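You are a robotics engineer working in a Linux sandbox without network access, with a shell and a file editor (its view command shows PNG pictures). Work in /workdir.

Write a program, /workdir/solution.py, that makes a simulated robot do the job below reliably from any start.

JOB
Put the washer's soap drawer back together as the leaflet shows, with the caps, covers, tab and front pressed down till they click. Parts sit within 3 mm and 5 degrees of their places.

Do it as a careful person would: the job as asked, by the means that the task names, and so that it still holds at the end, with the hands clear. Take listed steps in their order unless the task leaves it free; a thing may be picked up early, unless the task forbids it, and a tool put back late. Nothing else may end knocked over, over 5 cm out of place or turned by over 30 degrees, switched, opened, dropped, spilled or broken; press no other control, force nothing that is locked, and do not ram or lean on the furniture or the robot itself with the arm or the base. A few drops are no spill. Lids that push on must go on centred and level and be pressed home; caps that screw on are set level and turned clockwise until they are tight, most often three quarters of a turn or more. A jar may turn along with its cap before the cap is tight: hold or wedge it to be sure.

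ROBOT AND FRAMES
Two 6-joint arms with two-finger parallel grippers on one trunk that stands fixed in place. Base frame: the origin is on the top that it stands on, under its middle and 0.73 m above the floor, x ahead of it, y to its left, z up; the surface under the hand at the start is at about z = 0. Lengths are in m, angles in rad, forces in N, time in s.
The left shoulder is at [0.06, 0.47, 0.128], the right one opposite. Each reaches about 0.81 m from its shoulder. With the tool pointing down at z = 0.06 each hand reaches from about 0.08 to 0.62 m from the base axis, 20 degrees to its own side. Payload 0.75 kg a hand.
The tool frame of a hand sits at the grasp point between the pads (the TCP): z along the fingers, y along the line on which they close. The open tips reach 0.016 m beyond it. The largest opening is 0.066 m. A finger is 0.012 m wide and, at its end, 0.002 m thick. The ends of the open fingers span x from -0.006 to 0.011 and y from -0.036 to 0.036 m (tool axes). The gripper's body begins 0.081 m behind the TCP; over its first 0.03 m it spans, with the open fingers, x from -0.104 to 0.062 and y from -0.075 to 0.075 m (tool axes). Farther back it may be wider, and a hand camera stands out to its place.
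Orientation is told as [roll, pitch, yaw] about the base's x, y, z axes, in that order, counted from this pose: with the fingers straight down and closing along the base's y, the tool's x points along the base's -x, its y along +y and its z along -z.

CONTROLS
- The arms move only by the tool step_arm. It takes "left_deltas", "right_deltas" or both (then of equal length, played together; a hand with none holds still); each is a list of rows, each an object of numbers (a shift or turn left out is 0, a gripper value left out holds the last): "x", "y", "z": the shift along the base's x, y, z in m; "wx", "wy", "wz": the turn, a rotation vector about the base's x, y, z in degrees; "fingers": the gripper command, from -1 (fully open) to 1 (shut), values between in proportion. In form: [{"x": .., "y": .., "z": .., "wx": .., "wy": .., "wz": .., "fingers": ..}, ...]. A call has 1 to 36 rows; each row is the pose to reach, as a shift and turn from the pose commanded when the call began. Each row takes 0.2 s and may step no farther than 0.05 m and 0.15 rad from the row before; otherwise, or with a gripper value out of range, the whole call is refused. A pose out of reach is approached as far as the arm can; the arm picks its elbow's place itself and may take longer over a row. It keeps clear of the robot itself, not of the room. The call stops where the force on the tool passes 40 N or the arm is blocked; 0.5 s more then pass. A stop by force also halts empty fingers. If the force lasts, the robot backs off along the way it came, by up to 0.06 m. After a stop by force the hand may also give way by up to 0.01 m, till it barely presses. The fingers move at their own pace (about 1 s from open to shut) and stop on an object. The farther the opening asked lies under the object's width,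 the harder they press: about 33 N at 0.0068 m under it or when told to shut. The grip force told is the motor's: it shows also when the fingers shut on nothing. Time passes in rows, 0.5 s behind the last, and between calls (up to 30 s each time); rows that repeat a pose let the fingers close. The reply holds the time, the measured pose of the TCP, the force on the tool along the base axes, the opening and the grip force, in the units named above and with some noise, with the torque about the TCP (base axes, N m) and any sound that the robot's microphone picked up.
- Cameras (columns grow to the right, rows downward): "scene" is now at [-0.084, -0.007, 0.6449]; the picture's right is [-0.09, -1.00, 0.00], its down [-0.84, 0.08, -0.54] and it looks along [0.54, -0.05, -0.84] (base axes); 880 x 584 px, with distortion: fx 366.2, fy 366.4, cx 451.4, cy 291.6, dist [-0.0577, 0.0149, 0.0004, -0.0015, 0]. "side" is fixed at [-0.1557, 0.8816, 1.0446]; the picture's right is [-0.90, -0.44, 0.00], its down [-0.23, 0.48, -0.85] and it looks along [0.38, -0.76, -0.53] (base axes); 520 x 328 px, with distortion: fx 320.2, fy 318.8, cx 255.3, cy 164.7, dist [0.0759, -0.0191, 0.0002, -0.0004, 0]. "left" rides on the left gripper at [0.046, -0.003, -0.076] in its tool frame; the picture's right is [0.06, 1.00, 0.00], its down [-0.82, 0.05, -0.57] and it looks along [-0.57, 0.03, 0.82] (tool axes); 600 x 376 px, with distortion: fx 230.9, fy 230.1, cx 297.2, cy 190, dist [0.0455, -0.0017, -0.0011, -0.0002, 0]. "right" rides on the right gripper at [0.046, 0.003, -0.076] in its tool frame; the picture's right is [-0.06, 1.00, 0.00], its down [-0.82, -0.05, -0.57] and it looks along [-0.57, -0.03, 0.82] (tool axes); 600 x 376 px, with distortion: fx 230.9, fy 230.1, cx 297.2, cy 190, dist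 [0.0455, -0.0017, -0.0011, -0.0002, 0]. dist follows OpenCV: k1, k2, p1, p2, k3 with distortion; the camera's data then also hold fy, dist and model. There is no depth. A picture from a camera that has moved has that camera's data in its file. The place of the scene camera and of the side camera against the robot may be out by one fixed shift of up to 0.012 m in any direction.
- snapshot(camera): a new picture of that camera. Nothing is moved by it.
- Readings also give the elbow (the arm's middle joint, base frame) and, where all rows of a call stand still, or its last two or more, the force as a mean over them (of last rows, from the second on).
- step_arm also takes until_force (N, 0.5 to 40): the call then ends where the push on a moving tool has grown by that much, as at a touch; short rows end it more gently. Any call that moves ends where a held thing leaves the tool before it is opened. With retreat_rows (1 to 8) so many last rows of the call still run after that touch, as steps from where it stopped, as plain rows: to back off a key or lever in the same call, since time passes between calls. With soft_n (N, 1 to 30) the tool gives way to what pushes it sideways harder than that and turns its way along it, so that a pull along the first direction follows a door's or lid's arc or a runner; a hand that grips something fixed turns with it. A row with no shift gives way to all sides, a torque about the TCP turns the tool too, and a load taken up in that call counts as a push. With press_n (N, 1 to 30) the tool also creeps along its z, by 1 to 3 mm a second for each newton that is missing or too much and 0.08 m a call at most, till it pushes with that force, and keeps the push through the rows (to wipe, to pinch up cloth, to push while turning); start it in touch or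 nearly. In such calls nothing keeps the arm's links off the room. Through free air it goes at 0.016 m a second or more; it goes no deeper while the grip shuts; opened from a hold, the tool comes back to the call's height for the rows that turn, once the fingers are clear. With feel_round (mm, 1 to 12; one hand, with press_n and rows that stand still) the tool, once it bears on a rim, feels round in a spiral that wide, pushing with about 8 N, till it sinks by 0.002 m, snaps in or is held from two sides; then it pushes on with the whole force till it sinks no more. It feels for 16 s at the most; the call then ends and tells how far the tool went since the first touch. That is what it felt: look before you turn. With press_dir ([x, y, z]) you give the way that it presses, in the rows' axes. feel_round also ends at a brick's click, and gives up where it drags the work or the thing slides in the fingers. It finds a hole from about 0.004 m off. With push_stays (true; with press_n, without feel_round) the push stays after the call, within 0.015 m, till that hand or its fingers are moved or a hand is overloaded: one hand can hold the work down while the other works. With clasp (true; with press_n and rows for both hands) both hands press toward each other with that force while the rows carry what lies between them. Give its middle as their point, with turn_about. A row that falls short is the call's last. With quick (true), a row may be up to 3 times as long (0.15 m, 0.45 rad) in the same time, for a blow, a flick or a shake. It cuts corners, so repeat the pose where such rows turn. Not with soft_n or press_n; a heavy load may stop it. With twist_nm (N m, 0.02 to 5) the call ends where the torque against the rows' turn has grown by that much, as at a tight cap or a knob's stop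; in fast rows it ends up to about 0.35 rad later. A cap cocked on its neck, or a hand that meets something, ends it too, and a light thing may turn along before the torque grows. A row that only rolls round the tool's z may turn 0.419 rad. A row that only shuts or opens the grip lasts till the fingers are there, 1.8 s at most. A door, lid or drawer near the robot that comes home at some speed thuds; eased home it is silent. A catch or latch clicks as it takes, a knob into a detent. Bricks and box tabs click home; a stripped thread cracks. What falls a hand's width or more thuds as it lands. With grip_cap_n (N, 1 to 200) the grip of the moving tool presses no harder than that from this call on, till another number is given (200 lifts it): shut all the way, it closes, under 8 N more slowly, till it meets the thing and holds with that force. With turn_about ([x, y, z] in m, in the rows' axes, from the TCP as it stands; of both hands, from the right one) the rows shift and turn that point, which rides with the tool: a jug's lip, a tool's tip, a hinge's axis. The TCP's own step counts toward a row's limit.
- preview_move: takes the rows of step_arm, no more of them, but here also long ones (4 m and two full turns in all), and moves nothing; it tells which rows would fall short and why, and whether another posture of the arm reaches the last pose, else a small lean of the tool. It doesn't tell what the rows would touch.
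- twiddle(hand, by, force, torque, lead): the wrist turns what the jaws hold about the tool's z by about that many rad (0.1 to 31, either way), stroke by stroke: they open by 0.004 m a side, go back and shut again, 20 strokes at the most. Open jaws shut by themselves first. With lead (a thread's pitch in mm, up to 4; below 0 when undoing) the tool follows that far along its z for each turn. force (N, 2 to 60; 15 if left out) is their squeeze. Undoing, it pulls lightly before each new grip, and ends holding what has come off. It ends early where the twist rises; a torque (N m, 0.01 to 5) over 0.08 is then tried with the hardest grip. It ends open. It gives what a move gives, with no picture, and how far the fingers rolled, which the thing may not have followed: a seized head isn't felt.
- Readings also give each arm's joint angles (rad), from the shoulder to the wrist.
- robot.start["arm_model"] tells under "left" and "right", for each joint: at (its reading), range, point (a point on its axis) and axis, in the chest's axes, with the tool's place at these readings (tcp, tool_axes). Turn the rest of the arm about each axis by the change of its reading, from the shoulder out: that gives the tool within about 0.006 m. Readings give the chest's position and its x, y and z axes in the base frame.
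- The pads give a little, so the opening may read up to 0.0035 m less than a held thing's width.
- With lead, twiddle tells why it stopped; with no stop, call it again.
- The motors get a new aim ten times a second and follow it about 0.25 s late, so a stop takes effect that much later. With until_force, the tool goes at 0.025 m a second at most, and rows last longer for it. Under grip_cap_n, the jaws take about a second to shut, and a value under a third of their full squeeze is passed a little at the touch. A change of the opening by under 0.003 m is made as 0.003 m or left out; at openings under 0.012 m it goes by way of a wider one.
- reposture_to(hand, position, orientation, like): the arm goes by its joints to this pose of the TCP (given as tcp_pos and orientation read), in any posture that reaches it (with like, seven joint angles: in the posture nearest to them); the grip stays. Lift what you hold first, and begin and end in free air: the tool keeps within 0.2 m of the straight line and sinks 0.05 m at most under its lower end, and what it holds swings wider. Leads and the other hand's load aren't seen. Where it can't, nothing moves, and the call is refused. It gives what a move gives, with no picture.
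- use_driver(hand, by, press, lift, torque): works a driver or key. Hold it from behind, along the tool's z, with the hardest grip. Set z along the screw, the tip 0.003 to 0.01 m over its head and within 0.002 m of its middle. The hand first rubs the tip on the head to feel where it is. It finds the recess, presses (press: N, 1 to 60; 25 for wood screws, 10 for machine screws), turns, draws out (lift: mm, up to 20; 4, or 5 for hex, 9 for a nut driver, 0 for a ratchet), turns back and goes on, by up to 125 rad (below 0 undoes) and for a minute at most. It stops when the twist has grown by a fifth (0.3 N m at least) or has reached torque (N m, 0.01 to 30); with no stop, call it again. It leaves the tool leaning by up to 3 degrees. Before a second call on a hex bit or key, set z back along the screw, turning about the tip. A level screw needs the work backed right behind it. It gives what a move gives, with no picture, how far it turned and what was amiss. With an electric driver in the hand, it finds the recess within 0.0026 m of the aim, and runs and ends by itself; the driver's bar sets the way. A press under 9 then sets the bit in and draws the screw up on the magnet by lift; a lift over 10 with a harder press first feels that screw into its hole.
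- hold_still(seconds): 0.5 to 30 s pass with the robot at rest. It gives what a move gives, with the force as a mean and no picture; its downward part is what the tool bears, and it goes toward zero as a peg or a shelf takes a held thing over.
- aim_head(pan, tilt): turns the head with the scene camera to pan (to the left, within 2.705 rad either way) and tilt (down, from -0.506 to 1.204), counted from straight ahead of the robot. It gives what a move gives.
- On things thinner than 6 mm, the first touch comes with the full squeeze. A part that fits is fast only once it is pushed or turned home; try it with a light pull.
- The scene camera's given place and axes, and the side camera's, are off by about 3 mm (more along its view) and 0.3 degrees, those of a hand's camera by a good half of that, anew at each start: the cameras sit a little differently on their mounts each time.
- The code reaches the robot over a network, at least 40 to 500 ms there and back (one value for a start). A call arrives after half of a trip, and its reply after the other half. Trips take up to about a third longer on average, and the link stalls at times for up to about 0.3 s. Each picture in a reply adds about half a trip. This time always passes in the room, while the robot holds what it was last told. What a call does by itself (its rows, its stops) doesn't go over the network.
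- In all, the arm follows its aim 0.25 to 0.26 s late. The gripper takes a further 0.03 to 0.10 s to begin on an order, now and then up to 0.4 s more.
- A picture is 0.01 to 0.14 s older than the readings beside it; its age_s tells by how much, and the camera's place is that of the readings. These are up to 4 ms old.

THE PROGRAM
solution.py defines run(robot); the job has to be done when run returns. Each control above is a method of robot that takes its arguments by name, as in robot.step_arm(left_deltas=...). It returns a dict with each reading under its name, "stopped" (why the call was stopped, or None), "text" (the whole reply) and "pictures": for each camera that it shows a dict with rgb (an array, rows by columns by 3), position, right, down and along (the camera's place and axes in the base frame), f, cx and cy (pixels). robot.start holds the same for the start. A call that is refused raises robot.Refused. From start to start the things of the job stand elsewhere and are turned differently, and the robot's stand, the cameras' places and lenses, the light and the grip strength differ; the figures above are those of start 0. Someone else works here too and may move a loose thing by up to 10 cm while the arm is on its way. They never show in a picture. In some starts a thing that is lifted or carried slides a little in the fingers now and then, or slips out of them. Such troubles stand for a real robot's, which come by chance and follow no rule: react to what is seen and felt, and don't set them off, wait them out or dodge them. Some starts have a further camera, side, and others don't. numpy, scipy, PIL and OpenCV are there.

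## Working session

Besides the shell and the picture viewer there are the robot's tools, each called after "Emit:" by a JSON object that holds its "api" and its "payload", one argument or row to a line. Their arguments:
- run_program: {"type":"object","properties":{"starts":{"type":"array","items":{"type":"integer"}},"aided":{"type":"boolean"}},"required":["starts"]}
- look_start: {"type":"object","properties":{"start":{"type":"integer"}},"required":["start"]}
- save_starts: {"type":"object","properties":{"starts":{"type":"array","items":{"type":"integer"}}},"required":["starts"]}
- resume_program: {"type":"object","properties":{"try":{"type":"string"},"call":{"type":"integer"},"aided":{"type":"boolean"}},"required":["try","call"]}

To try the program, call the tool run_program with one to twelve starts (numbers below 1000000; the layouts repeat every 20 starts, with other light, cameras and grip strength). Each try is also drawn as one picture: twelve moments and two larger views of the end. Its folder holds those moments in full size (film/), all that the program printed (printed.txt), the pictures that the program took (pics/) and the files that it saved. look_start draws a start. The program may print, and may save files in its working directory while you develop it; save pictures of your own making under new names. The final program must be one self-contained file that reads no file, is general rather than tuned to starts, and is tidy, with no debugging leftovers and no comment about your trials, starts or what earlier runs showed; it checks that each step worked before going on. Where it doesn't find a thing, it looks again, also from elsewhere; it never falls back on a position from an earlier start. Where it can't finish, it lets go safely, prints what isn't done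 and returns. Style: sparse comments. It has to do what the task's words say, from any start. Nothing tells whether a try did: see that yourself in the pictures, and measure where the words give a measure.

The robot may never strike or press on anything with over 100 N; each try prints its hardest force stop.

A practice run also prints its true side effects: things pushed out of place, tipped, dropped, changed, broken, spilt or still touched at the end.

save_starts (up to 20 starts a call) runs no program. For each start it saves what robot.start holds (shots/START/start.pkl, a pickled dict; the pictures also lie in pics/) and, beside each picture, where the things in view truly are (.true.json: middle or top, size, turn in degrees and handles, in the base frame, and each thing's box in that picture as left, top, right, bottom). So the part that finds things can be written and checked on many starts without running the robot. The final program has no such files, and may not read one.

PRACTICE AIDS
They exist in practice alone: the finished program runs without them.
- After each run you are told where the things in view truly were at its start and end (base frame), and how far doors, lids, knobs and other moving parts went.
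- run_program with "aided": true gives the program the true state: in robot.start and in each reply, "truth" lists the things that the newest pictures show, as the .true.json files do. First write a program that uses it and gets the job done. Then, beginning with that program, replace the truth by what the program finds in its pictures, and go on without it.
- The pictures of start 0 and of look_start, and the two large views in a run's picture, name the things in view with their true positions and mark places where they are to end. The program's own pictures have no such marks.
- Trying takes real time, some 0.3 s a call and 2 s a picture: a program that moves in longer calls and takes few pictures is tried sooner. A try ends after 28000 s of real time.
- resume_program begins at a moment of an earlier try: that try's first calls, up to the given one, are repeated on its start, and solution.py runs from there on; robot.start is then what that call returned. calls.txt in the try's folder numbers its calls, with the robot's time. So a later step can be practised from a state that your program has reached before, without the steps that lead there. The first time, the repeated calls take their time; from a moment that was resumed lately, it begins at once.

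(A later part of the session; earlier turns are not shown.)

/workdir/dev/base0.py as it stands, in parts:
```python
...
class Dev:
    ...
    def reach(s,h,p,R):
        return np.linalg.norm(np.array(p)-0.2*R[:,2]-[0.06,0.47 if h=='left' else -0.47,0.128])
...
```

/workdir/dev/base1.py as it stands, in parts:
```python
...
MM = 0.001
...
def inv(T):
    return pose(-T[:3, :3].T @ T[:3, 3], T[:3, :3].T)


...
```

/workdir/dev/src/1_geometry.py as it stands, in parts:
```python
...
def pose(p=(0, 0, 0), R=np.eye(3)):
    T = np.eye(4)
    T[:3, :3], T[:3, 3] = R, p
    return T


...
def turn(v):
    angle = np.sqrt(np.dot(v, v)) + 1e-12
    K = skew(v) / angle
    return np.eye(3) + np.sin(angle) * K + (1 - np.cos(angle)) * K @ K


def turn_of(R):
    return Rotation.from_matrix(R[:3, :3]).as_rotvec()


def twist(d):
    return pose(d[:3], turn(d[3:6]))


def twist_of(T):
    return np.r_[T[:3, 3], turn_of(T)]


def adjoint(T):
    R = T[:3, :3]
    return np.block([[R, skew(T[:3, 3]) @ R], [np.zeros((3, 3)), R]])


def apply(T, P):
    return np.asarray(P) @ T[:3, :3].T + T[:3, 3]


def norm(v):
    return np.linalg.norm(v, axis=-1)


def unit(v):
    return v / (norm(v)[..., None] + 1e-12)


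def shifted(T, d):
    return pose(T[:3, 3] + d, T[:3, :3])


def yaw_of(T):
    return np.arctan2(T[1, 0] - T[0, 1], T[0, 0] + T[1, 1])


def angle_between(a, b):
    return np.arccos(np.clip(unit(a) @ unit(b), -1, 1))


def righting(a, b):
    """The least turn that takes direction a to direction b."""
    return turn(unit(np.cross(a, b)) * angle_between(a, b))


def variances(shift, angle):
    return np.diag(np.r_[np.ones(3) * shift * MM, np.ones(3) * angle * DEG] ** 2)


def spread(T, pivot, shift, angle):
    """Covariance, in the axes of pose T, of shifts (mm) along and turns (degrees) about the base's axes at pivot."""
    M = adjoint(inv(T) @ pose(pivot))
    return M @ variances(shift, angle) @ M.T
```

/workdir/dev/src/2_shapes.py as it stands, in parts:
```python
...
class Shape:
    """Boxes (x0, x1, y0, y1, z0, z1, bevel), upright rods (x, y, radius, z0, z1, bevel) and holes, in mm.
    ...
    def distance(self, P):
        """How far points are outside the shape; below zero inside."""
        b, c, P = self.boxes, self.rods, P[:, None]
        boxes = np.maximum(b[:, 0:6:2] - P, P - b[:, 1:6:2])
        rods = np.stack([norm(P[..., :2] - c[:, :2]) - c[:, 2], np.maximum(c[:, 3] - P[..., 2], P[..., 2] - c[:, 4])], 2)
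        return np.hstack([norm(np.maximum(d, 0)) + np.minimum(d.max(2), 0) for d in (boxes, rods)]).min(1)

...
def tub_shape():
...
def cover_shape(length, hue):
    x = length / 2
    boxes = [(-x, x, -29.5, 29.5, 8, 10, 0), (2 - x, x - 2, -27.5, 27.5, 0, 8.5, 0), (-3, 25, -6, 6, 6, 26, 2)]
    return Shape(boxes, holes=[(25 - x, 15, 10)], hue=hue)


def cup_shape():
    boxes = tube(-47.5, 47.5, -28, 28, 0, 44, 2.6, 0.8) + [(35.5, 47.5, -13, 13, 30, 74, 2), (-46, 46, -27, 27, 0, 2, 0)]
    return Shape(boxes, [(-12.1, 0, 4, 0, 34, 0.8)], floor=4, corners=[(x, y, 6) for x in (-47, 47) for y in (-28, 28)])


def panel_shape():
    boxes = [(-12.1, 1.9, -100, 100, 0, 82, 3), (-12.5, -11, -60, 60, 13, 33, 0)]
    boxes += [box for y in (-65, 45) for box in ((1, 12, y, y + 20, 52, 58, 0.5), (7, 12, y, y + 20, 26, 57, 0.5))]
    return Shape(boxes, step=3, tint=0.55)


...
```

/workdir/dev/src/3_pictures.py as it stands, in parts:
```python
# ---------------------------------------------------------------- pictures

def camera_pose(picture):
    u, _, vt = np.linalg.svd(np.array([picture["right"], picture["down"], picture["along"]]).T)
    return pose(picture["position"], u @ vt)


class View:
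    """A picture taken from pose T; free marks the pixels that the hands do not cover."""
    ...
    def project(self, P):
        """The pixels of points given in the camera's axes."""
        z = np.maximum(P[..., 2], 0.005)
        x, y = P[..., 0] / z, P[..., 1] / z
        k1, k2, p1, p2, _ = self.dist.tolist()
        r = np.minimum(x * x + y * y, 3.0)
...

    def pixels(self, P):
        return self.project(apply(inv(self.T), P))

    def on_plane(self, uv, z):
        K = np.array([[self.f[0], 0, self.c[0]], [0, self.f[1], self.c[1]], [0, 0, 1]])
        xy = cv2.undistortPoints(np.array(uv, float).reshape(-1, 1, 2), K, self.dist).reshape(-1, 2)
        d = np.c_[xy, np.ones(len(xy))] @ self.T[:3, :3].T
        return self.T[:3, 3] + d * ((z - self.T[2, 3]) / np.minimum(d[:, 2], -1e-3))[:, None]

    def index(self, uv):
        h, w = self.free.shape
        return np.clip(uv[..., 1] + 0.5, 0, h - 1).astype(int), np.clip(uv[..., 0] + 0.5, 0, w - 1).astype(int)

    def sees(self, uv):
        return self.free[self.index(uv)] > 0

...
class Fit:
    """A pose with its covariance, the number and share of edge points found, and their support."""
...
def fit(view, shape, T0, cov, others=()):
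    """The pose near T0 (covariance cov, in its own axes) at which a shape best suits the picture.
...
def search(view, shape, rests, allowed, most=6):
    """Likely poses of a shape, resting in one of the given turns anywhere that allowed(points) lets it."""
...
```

```bash
cd /workdir/dev/src; python3 - <<'E'
s=open('3_pictures.py').read()
old=s[s.index("        return np.stack([x * k + 2 * p1"):s.index("    def pixels")]
s=s.replace(old,"""        u = x * (k + 2 * p1 * y) + p2 * (r + 2 * np.minimum(x * x, r))
        v = y * (k + 2 * p2 * x) + p1 * (r + 2 * np.minimum(y * y, r))
        return np.stack([u, v], -1) * self.f + self.c

""")
s=s.replace("u = x * (k + 2 * p1 * y) + p2 * (r + 2 * np.minimum(x * x, r))","u = x * (k + 2 * (p1 * y + p2 * x)) + p2 * r").replace("v = y * (k + 2 * p2 * x) + p1 * (r + 2 * np.minimum(y * y, r))","v = y * (k + 2 * (p1 * y + p2 * x)) + p1 * r")
s=s.replace("""        k = 1 + r * (k1 + k2 * r)
        u = x * (k + 2 * (p1 * y + p2 * x)) + p2 * r
        v = y * (k + 2 * (p1 * y + p2 * x)) + p1 * r
        return np.stack([u, v], -1) * self.f + self.c
""","""        k = 1 + r * (k1 + k2 * r) + 2 * (p1 * y + p2 * x)
        return np.stack([x * k + p2 * r, y * k + p1 * r], -1) * self.f + self.c
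""")
open('3_pictures.py','w').write(s)
E
cat > 4_things.py <<'E'
# ---------------------------------------------------------------- things

UPRIGHT = np.eye(3)


def tipped(axis, *degrees):
    return [turn(a * DEG * axis) for a in degrees]


class Thing:
    """A shape with its ways of lying and, once found, its pose T: in the base frame, or in its holder's tool frame.

    spins counts the turns about its z that look alike. A part has a seat (mm) in its host and begins to enter it at
    the height travel above that. It has grips (point, closing axis, width, cost) and points to be pressed on.
    """

    def __init__(self, name, shape, rests=(UPRIGHT,), spins=1, host=None, seat=(0, 0, 0), travel=0, grips=(),
                 presses=(), stands=True):
        self.name, self.shape, self.rests, self.spins, self.host, self.stands = name, shape, rests, spins, host, stands
        self.seat, self.travel = pose(np.array(seat) * MM), travel * MM
        self.grips = [(np.array(point) * MM, axis, width * MM, cost) for point, axis, width, cost in grips]
        self.presses = np.array(presses).reshape(-1, 3) * MM
        self.round = not len(shape.boxes)
        self.T = self.holder = self.span = None
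        self.seated = self.done = False

    def place(self):
        return self.holder.tool() @ self.T if self.holder else self.T

    def middle(self):
        return apply(self.place(), self.shape.centre)

    def spun(self, T):
        return [T @ pose(R=turn(2 * np.pi * k / self.spins * Z)) for k in range(self.spins)]

    def misfit(self, T, goal):
        """How far (m) and by what angle the poses T and goal differ, spins aside."""
        angle = angle_between(T[:3, 2], goal[:3, 2]) if self.round else min(norm(turn_of(inv(T) @ G)) for G in self.spun(goal))
        return norm(apply(T, self.shape.centre) - apply(goal, self.shape.centre)), angle


def cap(name, radius, height, hue, host, seat, travel):
    grips = [((0, 0, height - 13), turn(a * DEG * Z) @ Y, 2 * radius, 0) for a in range(0, 180, 15)]
    return Thing(name, Shape(rods=[(0, 0, radius, 0, height, 1.5)], hue=hue, step=2), [UPRIGHT] + tipped(Y, 90), 24,
                 host, seat, travel, grips, [(0, 0, height)])


def cover(name, length, hue, tub, y):
    return Thing(name, cover_shape(length, hue), host=tub, seat=(length / 2 - 102, y, 50), travel=8,
                 grips=[((9, 0, 17), Y, 12, 0)], presses=[(4, 0, 26)])


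def gate(name, tub, x, y):
    shape = Shape([(-2, 2, -28, 28, 0, 52, 0), (-6, 6, -12, 12, 51, 72, 1.5)], hue=(266, 24, 0.25))
    return Thing(name, shape, [UPRIGHT] + tipped(Y, 86), 2, tub, (x, y, 3), 55,
                 [((0, 0, 61), X, 12, 0), ((0, 0, 63), Y, 24, 1)], stands=False)


def make_things():
    """The tub, the leaflet, and the parts step by step."""
    tub = Thing("tub", tub_shape())
    leaflet = Thing("leaflet", Shape([(0, 3, -210, 210, 0, 290, 0)], step=8, pale=True), tipped(Y, 24))
    cup = Thing("liquid cup", cup_shape(), [UPRIGHT] + tipped(X, 90, -90), 1, tub, (-52.9, 60.4, 3), 55,
                [((41.5, 0, 62), Y, 26, 0), ((41.5, 0, 62), X, 12, 1)])
    tab_shape = Shape([(-21, 21, -14, 14, 14, 28, 2.5), (-11, 11, -8, 8, 0, 15, 0.5)], hue=(24, 14, 0.62), step=2)
    tab = Thing("release tab", tab_shape, [UPRIGHT] + tipped(X, 90, 180), 2, tub, (68.3, 0, 40.6), 14,
                [((0, 0, 20), Y, 28, 0), ((0, 0, 20), X, 42, 1)], [(0, 0, 28)])
    panel = Thing("front panel", panel_shape(), tipped(Y, 0, 90, -90, 20, -20, 40, -40, 65, -65), 1, tub, (-118.5, 0, 0), 22,
                  [((-5.1, 0, 70), X, 14, 0)], [(-5.1, 0, 82)])
    teal, yellow, blue, green = (180, 16, 0.25), (50, 14, 0.35), (210, 16, 0.42), (125, 35, 0.25)
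    steps = [[cap(f"long cap ({column})", 10, 42, teal, tub, (*post, 3), 38) for column, post in zip(("bleach", "softener"), POSTS)],
             [cover("softener cover", 130, blue, tub, -60.4), cover("bleach cover", 100, green, tub, 0)],
             [gate("right gate", tub, 81.25, -60.4), gate("left gate", tub, 58.15, 60.4), cup],
             [tab, cap("short cap", 9, 36, yellow, cup, (-12.1, 0, 2.5), 31.5)],
             [panel]]
    return tub, leaflet, steps


E
cat > 5_arms.py <<'E'
# ---------------------------------------------------------------- arms

JOINTS = [0, 1, 3, 4, 5, 6]
DOWN = np.diag([-1.0, 1, -1])
OPEN = 0.066
PAD = np.array([2.5, 0, 11.5]) * MM
TIP = np.array([2.5, 0, 15.5]) * MM
# A finger's cross-sections: x from and to, y from and to (beyond half the opening), at z.
BLADE = np.array([(-3, 8, 0, 2.5, 15.5), (-13, 22, 4, 19.5, -42)]) * MM
ROOT = np.array([(-13, 24, 5, 42, -54), (-15, 24, 5, 42, -70)]) * MM
BODY = np.array([(-104, 62, -75, 75, -81), (-104, 62, -75, 75, -111)]) * MM
LENS = np.array([(36, 62, -13, 13, -70), (36, 62, -13, 13, -81)]) * MM


def tapered(sections, levels, across):
    """Points on the solid between two cross-sections."""
    return np.array([(x, y, z) for x0, x1, y0, y1, z in np.linspace(*sections, levels)
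                     for x in np.linspace(x0, x1, across[0]) for y in np.linspace(y0, y1, across[1])])


FINGER_POINTS = tapered(BLADE, 13, (3, 2)), tapered(ROOT, 2, (2, 3))
BODY_POINTS = tapered(BODY, 2, (6, 6)), tapered(LENS, 2, (2, 2))


def hand_solids(width):
    fingers = [(P + width / 2 * Y) * (1, side, 1) for side in (1, -1) for P in FINGER_POINTS]
    return fingers + list(BODY_POINTS)


def pointing(p, yaw, tilt=0.0):
    """A tool pose whose fingers lean out toward yaw."""
    return pose(p, turn(yaw * Z) @ turn(-tilt * Y) @ DOWN)


class Arm:
    """Moves a hand to true poses, allowing for its readings' errors and for the play that friction leaves."""

    def __init__(self, robot, name, side):
        self.robot, self.name, self.side = robot, name, side
        start, model = robot.start, robot.start["arm_model"][name]
        chest = np.array(start["chest position"])
        self.at, self.limits = np.array(model["at"])[JOINTS], np.array(model["range"])[JOINTS]
        self.axes, self.pivots = unit(np.array(model["axis"], float)[JOINTS]), np.array(model["point"])[JOINTS] + chest
        u, _, vt = np.linalg.svd(np.array(model["tool_axes"]).T)
        self.home = pose(np.array(model["tcp"]) + chest, u @ vt)
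        self.shoulder = self.pivots[1]
        self.errors, self.span = np.zeros(18), None  # of the joints, of the camera's mount, and the tool's sway
        self.read(start)
        self.command = self.forward(self.q)[0]
        self.mount = inv(self.command) @ camera_pose(start["pictures"][name])
        self.seen_at, self.balance, self.held = self.q, None, None
        self.band = np.array([[0, 4], [5, 12], [-14, 9], [-1, 2], [5, 2], [4, 5]]) * 0.001  # middle, half width
        self.band_cov = np.array([np.diag([(w + 0.003) ** 2, (0.4 * w + 0.001) ** 2]) for w in self.band[:, 1]])
        self.rest = pointing((0.33, side * 0.47, 0.19), 0)

    def read(self, reply):
        R = Rotation.from_euler("xyz", reply[f"{self.name}_orientation"]).as_matrix() @ DOWN
        self.q = self.inverse(pose(reply[f"{self.name}_tcp_pos"], R), np.array(reply[f"{self.name}_joint angles"])[JOINTS])
        self.width = reply[f"{self.name}_gripper_width"]
        self.force = np.array(reply[f"{self.name}_contact_force"])

    def forward(self, q):
        """The tool's pose, its Jacobian and the joints' places."""
        T, axes, pivots = np.eye(4), [], []
        for axis, pivot, angle in zip(self.axes, self.pivots, q - self.at):
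            axes.append(T[:3, :3] @ axis)
            pivots.append(apply(T, pivot))
            R = turn(axis * angle)
            T = T @ pose(pivot - R @ pivot, R)
        T, axes, pivots = T @ self.home, np.array(axes), np.array(pivots)
        return T, np.vstack([np.cross(axes, T[:3, 3] - pivots).T, axes.T]), pivots

    def inverse(self, T, q):
        for _ in range(30):
            F, J, _ = self.forward(q)
            miss = np.r_[T[:3, 3] - F[:3, 3], turn_of(T[:3, :3] @ F[:3, :3].T)]
            step = np.linalg.solve(J.T @ J + 1e-7 * np.eye(6), J.T @ miss)
            q = q + step / max(1, abs(step).max() / 0.5)
            if abs(step).max() < 1e-3:
                break
        return q

    def tool(self):
        return self.forward(self.q + self.errors[:6])[0] @ twist(self.errors[12:])

    def camera(self):
        return self.tool() @ self.mount @ twist(self.errors[6:12])

    def joints_for(self, T, near):
        return self.inverse(T @ inv(twist(self.errors[12:])), near + self.errors[:6]) - self.errors[:6]

    def stretch(self, T):
        return norm(apply(T, -0.2 * Z) - self.shoulder)

    def heading(self, T):
        """The tool's yaw, counted the way round that its wrist can turn, and the direction that the arm points in."""
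        out = apply(T, -0.2 * Z) - self.shoulder
        ahead = np.arctan2(out[1], out[0])
        yaw = yaw_of(righting(T[:3, 2], -Z) @ T[:3, :3] @ DOWN)
        return ahead + (yaw - ahead + np.pi) % (2 * np.pi) - np.pi, ahead

    def between(self, A, B, shares):
        """Poses on the way from A to B, drawn in where they would be out of reach."""
        a, b, poses = self.heading(A)[0], self.heading(B)[0], []
        for s in shares:
            R = righting(-Z, A[:3, 2] * (1 - s) + B[:3, 2] * s) @ turn((a + (b - a) * s) * Z) @ DOWN
            T = pose(A[:3, 3] * (1 - s) + B[:3, 3] * s, R)
            out = apply(T, -0.2 * Z) - self.shoulder
            excess = norm(out[:2]) - np.sqrt(max(0.59 ** 2 - out[2] ** 2, 0))
            poses.append(shifted(T, -max(excess, 0) * unit(out * (1, 1, 0))))
        return poses

    def can_reach(self, T):
        yaw, ahead = self.heading(T)
        if not 0.24 < self.stretch(T) < 0.584 or abs(yaw - ahead) > 2.8:
            return False
        q = self.at
        for step in self.between(self.home, T, (0.25, 0.5, 0.75, 1)):
            q = self.joints_for(step, q)
        return bool(np.all((q > self.limits[:, 0] + 0.12) & (q < self.limits[:, 1] - 0.12))) and q[4] > 0.25

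    def spheres(self, T):
        """Middles and radii of balls round the hand, wrist and forearm with the tool at T."""
        hand = apply(T, np.vstack(hand_solids(OPEN))[::2])
        wrist = apply(T, -0.2 * Z)
        links = np.vstack([np.linspace(apply(T, -0.12 * Z), wrist, 3), np.linspace(wrist, self.shoulder + 0.3 * Z, 12)])
        return np.vstack([hand, links]), np.r_[np.full(len(hand), 0.008), np.full(len(links), 0.045)]

    def send(self, commands, width=None):
        """Plays commanded poses, in as many calls as they need; gives what the robot said."""
        poses = [self.command]
        for T in commands:
            A = poses[-1]
            d, w = T[:3, 3] - A[:3, 3], turn_of(T[:3, :3] @ A[:3, :3].T)
            n = int(max(norm(d) / 0.048, norm(w) / 0.145)) + 1
            poses += [pose(A[:3, 3] + d * k / n, turn(w * k / n) @ A[:3, :3]) for k in range(1, n + 1)]
        grip = {} if width is None else {"fingers": float(np.clip(1 - 2 * width / OPEN, -1, 1))}
        text = ""
        for first in range(1, len(poses), 36):
            batch, A = poses[first:first + 36], self.command
            steps = [np.r_[T[:3, 3] - A[:3, 3], turn_of(T[:3, :3] @ A[:3, :3].T) / DEG].tolist() for T in batch]
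            rows = [dict(zip(("x", "y", "z", "wx", "wy", "wz"), step), **grip) for step in steps]
            reply = self.robot.step_arm(**{f"{self.name}_deltas": rows})
            self.read(reply)
            self.command, self.stopped, text = batch[-1], reply["stopped"], text + reply["text"]
            if self.stopped:
                self.command = self.forward(self.q)[0]
                break
        return text

    def follow(self, poses, width=None, free=True):
        """Leads each joint by its play through the poses. In free air the play is learnt, and centred at the end."""
        q, lead, commands = self.q, np.zeros(6), []
        middle, half = self.band.T
        for T in poses:
            last, q = q, self.joints_for(T, q)
            lead = np.clip(lead + (q - last) / 0.0006, -1, 1)
            aim = q + middle + lead * half
            commands.append(self.forward(aim)[0])
        begun = self.q
        text = self.send(commands + commands[-1:] * 2 + [self.forward(q + middle)[0]] * free, width)
        if free and not self.stopped:
            for j in np.flatnonzero(abs(lead) == 1):
                h = np.array([1, lead[j]])
                P = self.band_cov[j] + np.diag([1, 0.2]) * (half[j] * min(norm(q - begun) + 0.1, 1) * 0.4) ** 2
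                gain = P @ h / (h @ P @ h + 0.001 ** 2)
                self.band[j] += gain * np.clip(aim[j] - self.q[j] - h @ self.band[j], -0.012, 0.012)
                self.band_cov[j] = P - np.outer(gain, h @ P)
            self.band[:, 1] = np.clip(self.band[:, 1], 0.001, 0.025)
        return text

    def line(self, A, B, step=0.04):
        turning = abs(self.heading(B)[0] - self.heading(A)[0]) + angle_between(A[:3, 2], B[:3, 2])
        n = int(1.25 * max(norm(B[:3, 3] - A[:3, 3]) / step, turning / 0.125) + 1.9)
        s = np.linspace(0, 1, n + 1)[1:]
        return self.between(A, B, s - 0.25 * np.sin(2 * np.pi * s) / (2 * np.pi) * (1 + 2 * (step < 0.02)))

    def move(self, T, width=None, step=0.04, free=True):
        return self.follow(self.line(self.tool(), T, step), width, free)

    def settle(self, T, tolerance, point=PAD):
        """Corrects until a point of the tool is where the pose T would have it."""
        for _ in range(6):
            now = self.tool()
            if norm(apply(now, point) - apply(T, point)) < tolerance and norm(turn_of(inv(now) @ T)) < 18 * tolerance:
                return
            self.move(T, step=0.01)

    def set_fingers(self, width):
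        rows = int(abs(width - self.width) / OPEN * 5) + 2
        return self.send([self.command] * rows, width)


E
cat > 6_world.py <<'E'
# ---------------------------------------------------------------- the filter

SWAY = variances(0.35, 0.1)
GOOD = 0.68  # the share of its edges that a thing must show


class Head:
    name = "scene"

    def __init__(self):
        self.errors, self.span, self.balance, self.given = np.zeros(6), None, None, None

    def camera(self):
        return self.given @ twist(self.errors)


class World:
    """A Kalman filter over the errors of the arms and cameras and the poses of all things."""

    def __init__(self, robot):
        self.robot, self.head = robot, Head()
        self.arms = [Arm(robot, "left", 1), Arm(robot, "right", -1)]
        self.tub, self.leaflet, self.steps = make_things()
        self.parts = [part for step in self.steps for part in step]
        self.things = [self.tub, self.leaflet] + self.parts
        arm = block_diag(np.diag([0.025, 0.02, 0.02, 0.05, 0.05, 0.06]) ** 2, variances(1.5, 0.2), SWAY)
        blocks = [arm, arm, variances(7, 0.35)] + [np.eye(6)] * len(self.things)
        self.P, first = block_diag(*blocks), 0
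        for item, block in zip(self.arms + [self.head] + self.things, blocks):
            item.span, first = slice(first, first + len(block)), first + len(block)

    def other(self, arm):
        return self.arms[arm is self.arms[0]]

    def known(self, *but):
        return [(t.shape, t.place()) for t in self.things if t.T is not None and t not in but]

    def rows(self, item, first=0):
        return np.eye(len(self.P))[item.span][first:first + 6]

    def tool_rows(self, arm):
        """How the tool's pose, in its own axes, depends on the state."""
        T, J, _ = arm.forward(arm.q + arm.errors[:6])
        return block_diag(T[:3, :3].T, T[:3, :3].T) @ J @ self.rows(arm) + self.rows(arm, 12)

    def camera_rows(self, eye):
        if eye is self.head:
            return self.rows(eye)
        return adjoint(inv(eye.mount)) @ self.tool_rows(eye) + self.rows(eye, 6)

    def thing_rows(self, thing):
        return self.rows(thing) + (adjoint(inv(thing.T)) @ self.tool_rows(thing.holder) if thing.holder else 0)

    def loosen(self, thing, shift, angle):
        """Adds doubt to a thing's pose, in mm and degrees along and about the base's axes."""
        self.P[thing.span, thing.span] += self.doubt(thing, thing.place(), shift, angle)

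    @staticmethod
    def doubt(thing, T, shift, angle):
        cov = spread(T, apply(T, thing.shape.centre), shift, angle)
        if thing.round:
            cov[5], cov[:, 5] = 0, 0
        return cov + variances(0.001, 0.001)

    def reset(self, thing, T, shift, angle):
        thing.T = T
        self.P[thing.span], self.P[:, thing.span] = 0, 0
        self.loosen(thing, shift, angle)

    def rebase(self, thing, holder):
        """Hands a thing's pose over to a hand, or back to the base frame."""
        T, rows = thing.place(), self.thing_rows(thing)
        if holder:
            T = inv(holder.tool()) @ T
            rows = rows - adjoint(inv(T)) @ self.tool_rows(holder)
        F = np.eye(len(self.P))
        F[thing.span] = rows
        (holder or thing.holder).held = thing if holder else None
        self.P, thing.T, thing.holder = F @ self.P @ F.T, T, holder

    def snap(self, eye):
        picture = self.robot.snapshot(camera=eye.name)["pictures"][eye.name]
        if eye is self.head:
            eye.given = camera_pose(picture)
        else:
            eye.q = eye.inverse(camera_pose(picture) @ inv(eye.mount), eye.q)
        for arm in self.arms:
            keep, sway = np.exp(-norm(arm.q - arm.seen_at) / 0.6), slice(arm.span.stop - 6, arm.span.stop)
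            arm.errors[12:] *= keep
            self.P[sway] *= keep
            self.P[:, sway] *= keep
            self.P[sway, sway] += (1 - keep ** 2) * SWAY
            arm.seen_at = arm.q
        view = View(picture, eye.camera(), 1.0 if eye.balance is None else eye.balance)
        for arm in self.arms:
            for solid in hand_solids(arm.width)[:4 if arm is eye else None]:
                view.cover(apply(arm.tool(), solid))
        return view

    def balance(self, eye, view):
        """Takes a camera's colour cast from the tub's grey."""
        inside = np.random.default_rng(0).uniform((-0.1, -0.09, 0.058), (0.11, 0.09, 0.058), (600, 3))
        uv = view.pixels(apply(self.tub.T, inside))
        colours = view.image[view.index(uv[view.sees(uv)])]
        colours = colours[(colours.max(1) < 245) & (colours.min(1) > 50)]
        if len(colours) > 100:
            eye.balance = np.median(colours.mean(1, keepdims=True) / colours, axis=0)

    def expect(self, eye, thing):
        """How a thing's pose against the camera depends on the state, and its covariance."""
        C = inv(eye.camera()) @ thing.place()
        H = self.thing_rows(thing) - adjoint(inv(C)) @ self.camera_rows(eye)
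        blur = 0.0008 * norm(apply(C, thing.shape.centre))
        noise = self.doubt(thing, thing.place(), blur / MM, 2 * blur / max(thing.shape.size) / DEG)
        return H, H @ self.P @ H.T + noise

    def track(self, eye, view, thing):
        """Fits a thing where it should be, or near there if it has shifted, and learns from that."""
        view.T, T, others = eye.camera(), thing.place(), self.known(thing)
        H, S = self.expect(eye, thing)
        jump = self.doubt(thing, T, *((3, 7) if thing.holder else (2, 3) if thing.seated else ((5, 5, 1), (1, 1, 4))))
        near, wide = (fit(view, thing.shape, T, cov, others) for cov in (S, S + jump))
        jumped = wide.support > 1.1 * near.support + 1
        found = wide if jumped else near
        if found.share < GOOD or found.count < (120 if thing is self.tub else 16):
            return False
        if jumped:
            S = S + jump
            self.P[thing.span, thing.span] += jump
        gain = np.linalg.solve(S, H @ self.P).T
        change = gain @ twist_of(inv(T) @ found.T)
        self.P -= gain @ (S - found.cov) @ gain.T
        self.P = (self.P + self.P.T) / 2
        for item in self.arms + [self.head]:
            item.errors += change[item.span]
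        for arm in self.arms:
            joints = slice(arm.span.start, arm.span.start + 6)
            self.P[joints, joints] += np.eye(6) * (0.05 * norm(change[joints])) ** 2
        for item in self.things:
            if item.T is not None:
                item.T = item.T @ twist(change[item.span])
        view.T = eye.camera()
        if thing is self.tub and eye.balance is None:
            self.balance(eye, view)
        return True

    def look(self, eye, things):
        """Takes a picture and gives those of the things that it shows."""
        view = self.snap(eye)
        return [thing for thing in things if thing.T is not None and self.track(eye, view, thing)]

    def find(self, eye, view, thing, within=None):
        """Searches a view for a thing, however it lies; within a distance of its last place, or all over the table."""
        view.T = eye.camera()
        rivals = [t for t in self.things if t is not thing and t.T is not None and not t.holder]

        def allowed(P):
            ok = (P[:, 0] > 0.06) & (P[:, 0] < 0.72) & (abs(P[:, 1]) < 0.55)
            if within:
                ok &= norm((P - thing.middle())[:, :2]) < within
            for rival in rivals:
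                if not thing.shape.hue or thing.shape.hue == rival.shape.hue or rival is self.leaflet:
                    beyond = abs(apply(inv(rival.T), P) - rival.shape.centre) - rival.shape.size / 2
                    ok &= (beyond[:, 0] < -0.004) | (beyond[:, 1] > 0) if rival is self.leaflet else beyond.max(1) > 0.004
            return ok

        best, others = Fit(None), self.known(thing)
        for rests in (thing.rests[:1], thing.rests[1:]):
            for T in search(view, thing.shape, rests, allowed):
                lying = not thing.round and T[2, 2] < 0.99
                found = fit(view, thing.shape, T, self.doubt(thing, T, 4, (6, 6, 5) if lying else (2, 2, 5)), others)
                found.score = found.support * found.share ** 3
                if found.score > best.score and allowed(apply(found.T, [thing.shape.centre]))[0]:
                    best = found
            if best.share > 0.85 and not thing.round:
                break
        if best.share < GOOD:
            return False
        if thing is self.tub:
            foot = view.on_plane(view.pixels(apply(best.T, 0.05 * Z)), 0.05)[0] * (1, 1, 0)
            self.reset(thing, pose(foot, turn(yaw_of(best.T) * Z)), (20, 20, 0.3), (0.05, 0.05, 3))
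        else:
            self.reset(thing, best.T, (8, 8, 4), (3, 3, 5))
        return self.track(eye, view, thing)

    def clearance(self, P, *but):
        """The least distance of points from the things that stand about."""
        least = np.inf
        for thing in self.things:
            if thing.T is not None and not thing.holder and thing not in but:
                Q = apply(inv(thing.T), P)
                Q = Q[(abs(Q - thing.shape.centre) - thing.shape.size / 2).max(1) < 0.03]
                least = min(least, thing.shape.distance(Q).min()) if len(Q) else least
        return least

    def arm_gap(self, arm, T, other_T=None):
        other = self.other(arm)
        (a, ra), (b, rb) = arm.spheres(T), other.spheres(other.tool() if other_T is None else other_T)
        return (norm(a[:, None] - b) - ra[:, None] - rb).min()


E
```

```text
(no output)
```

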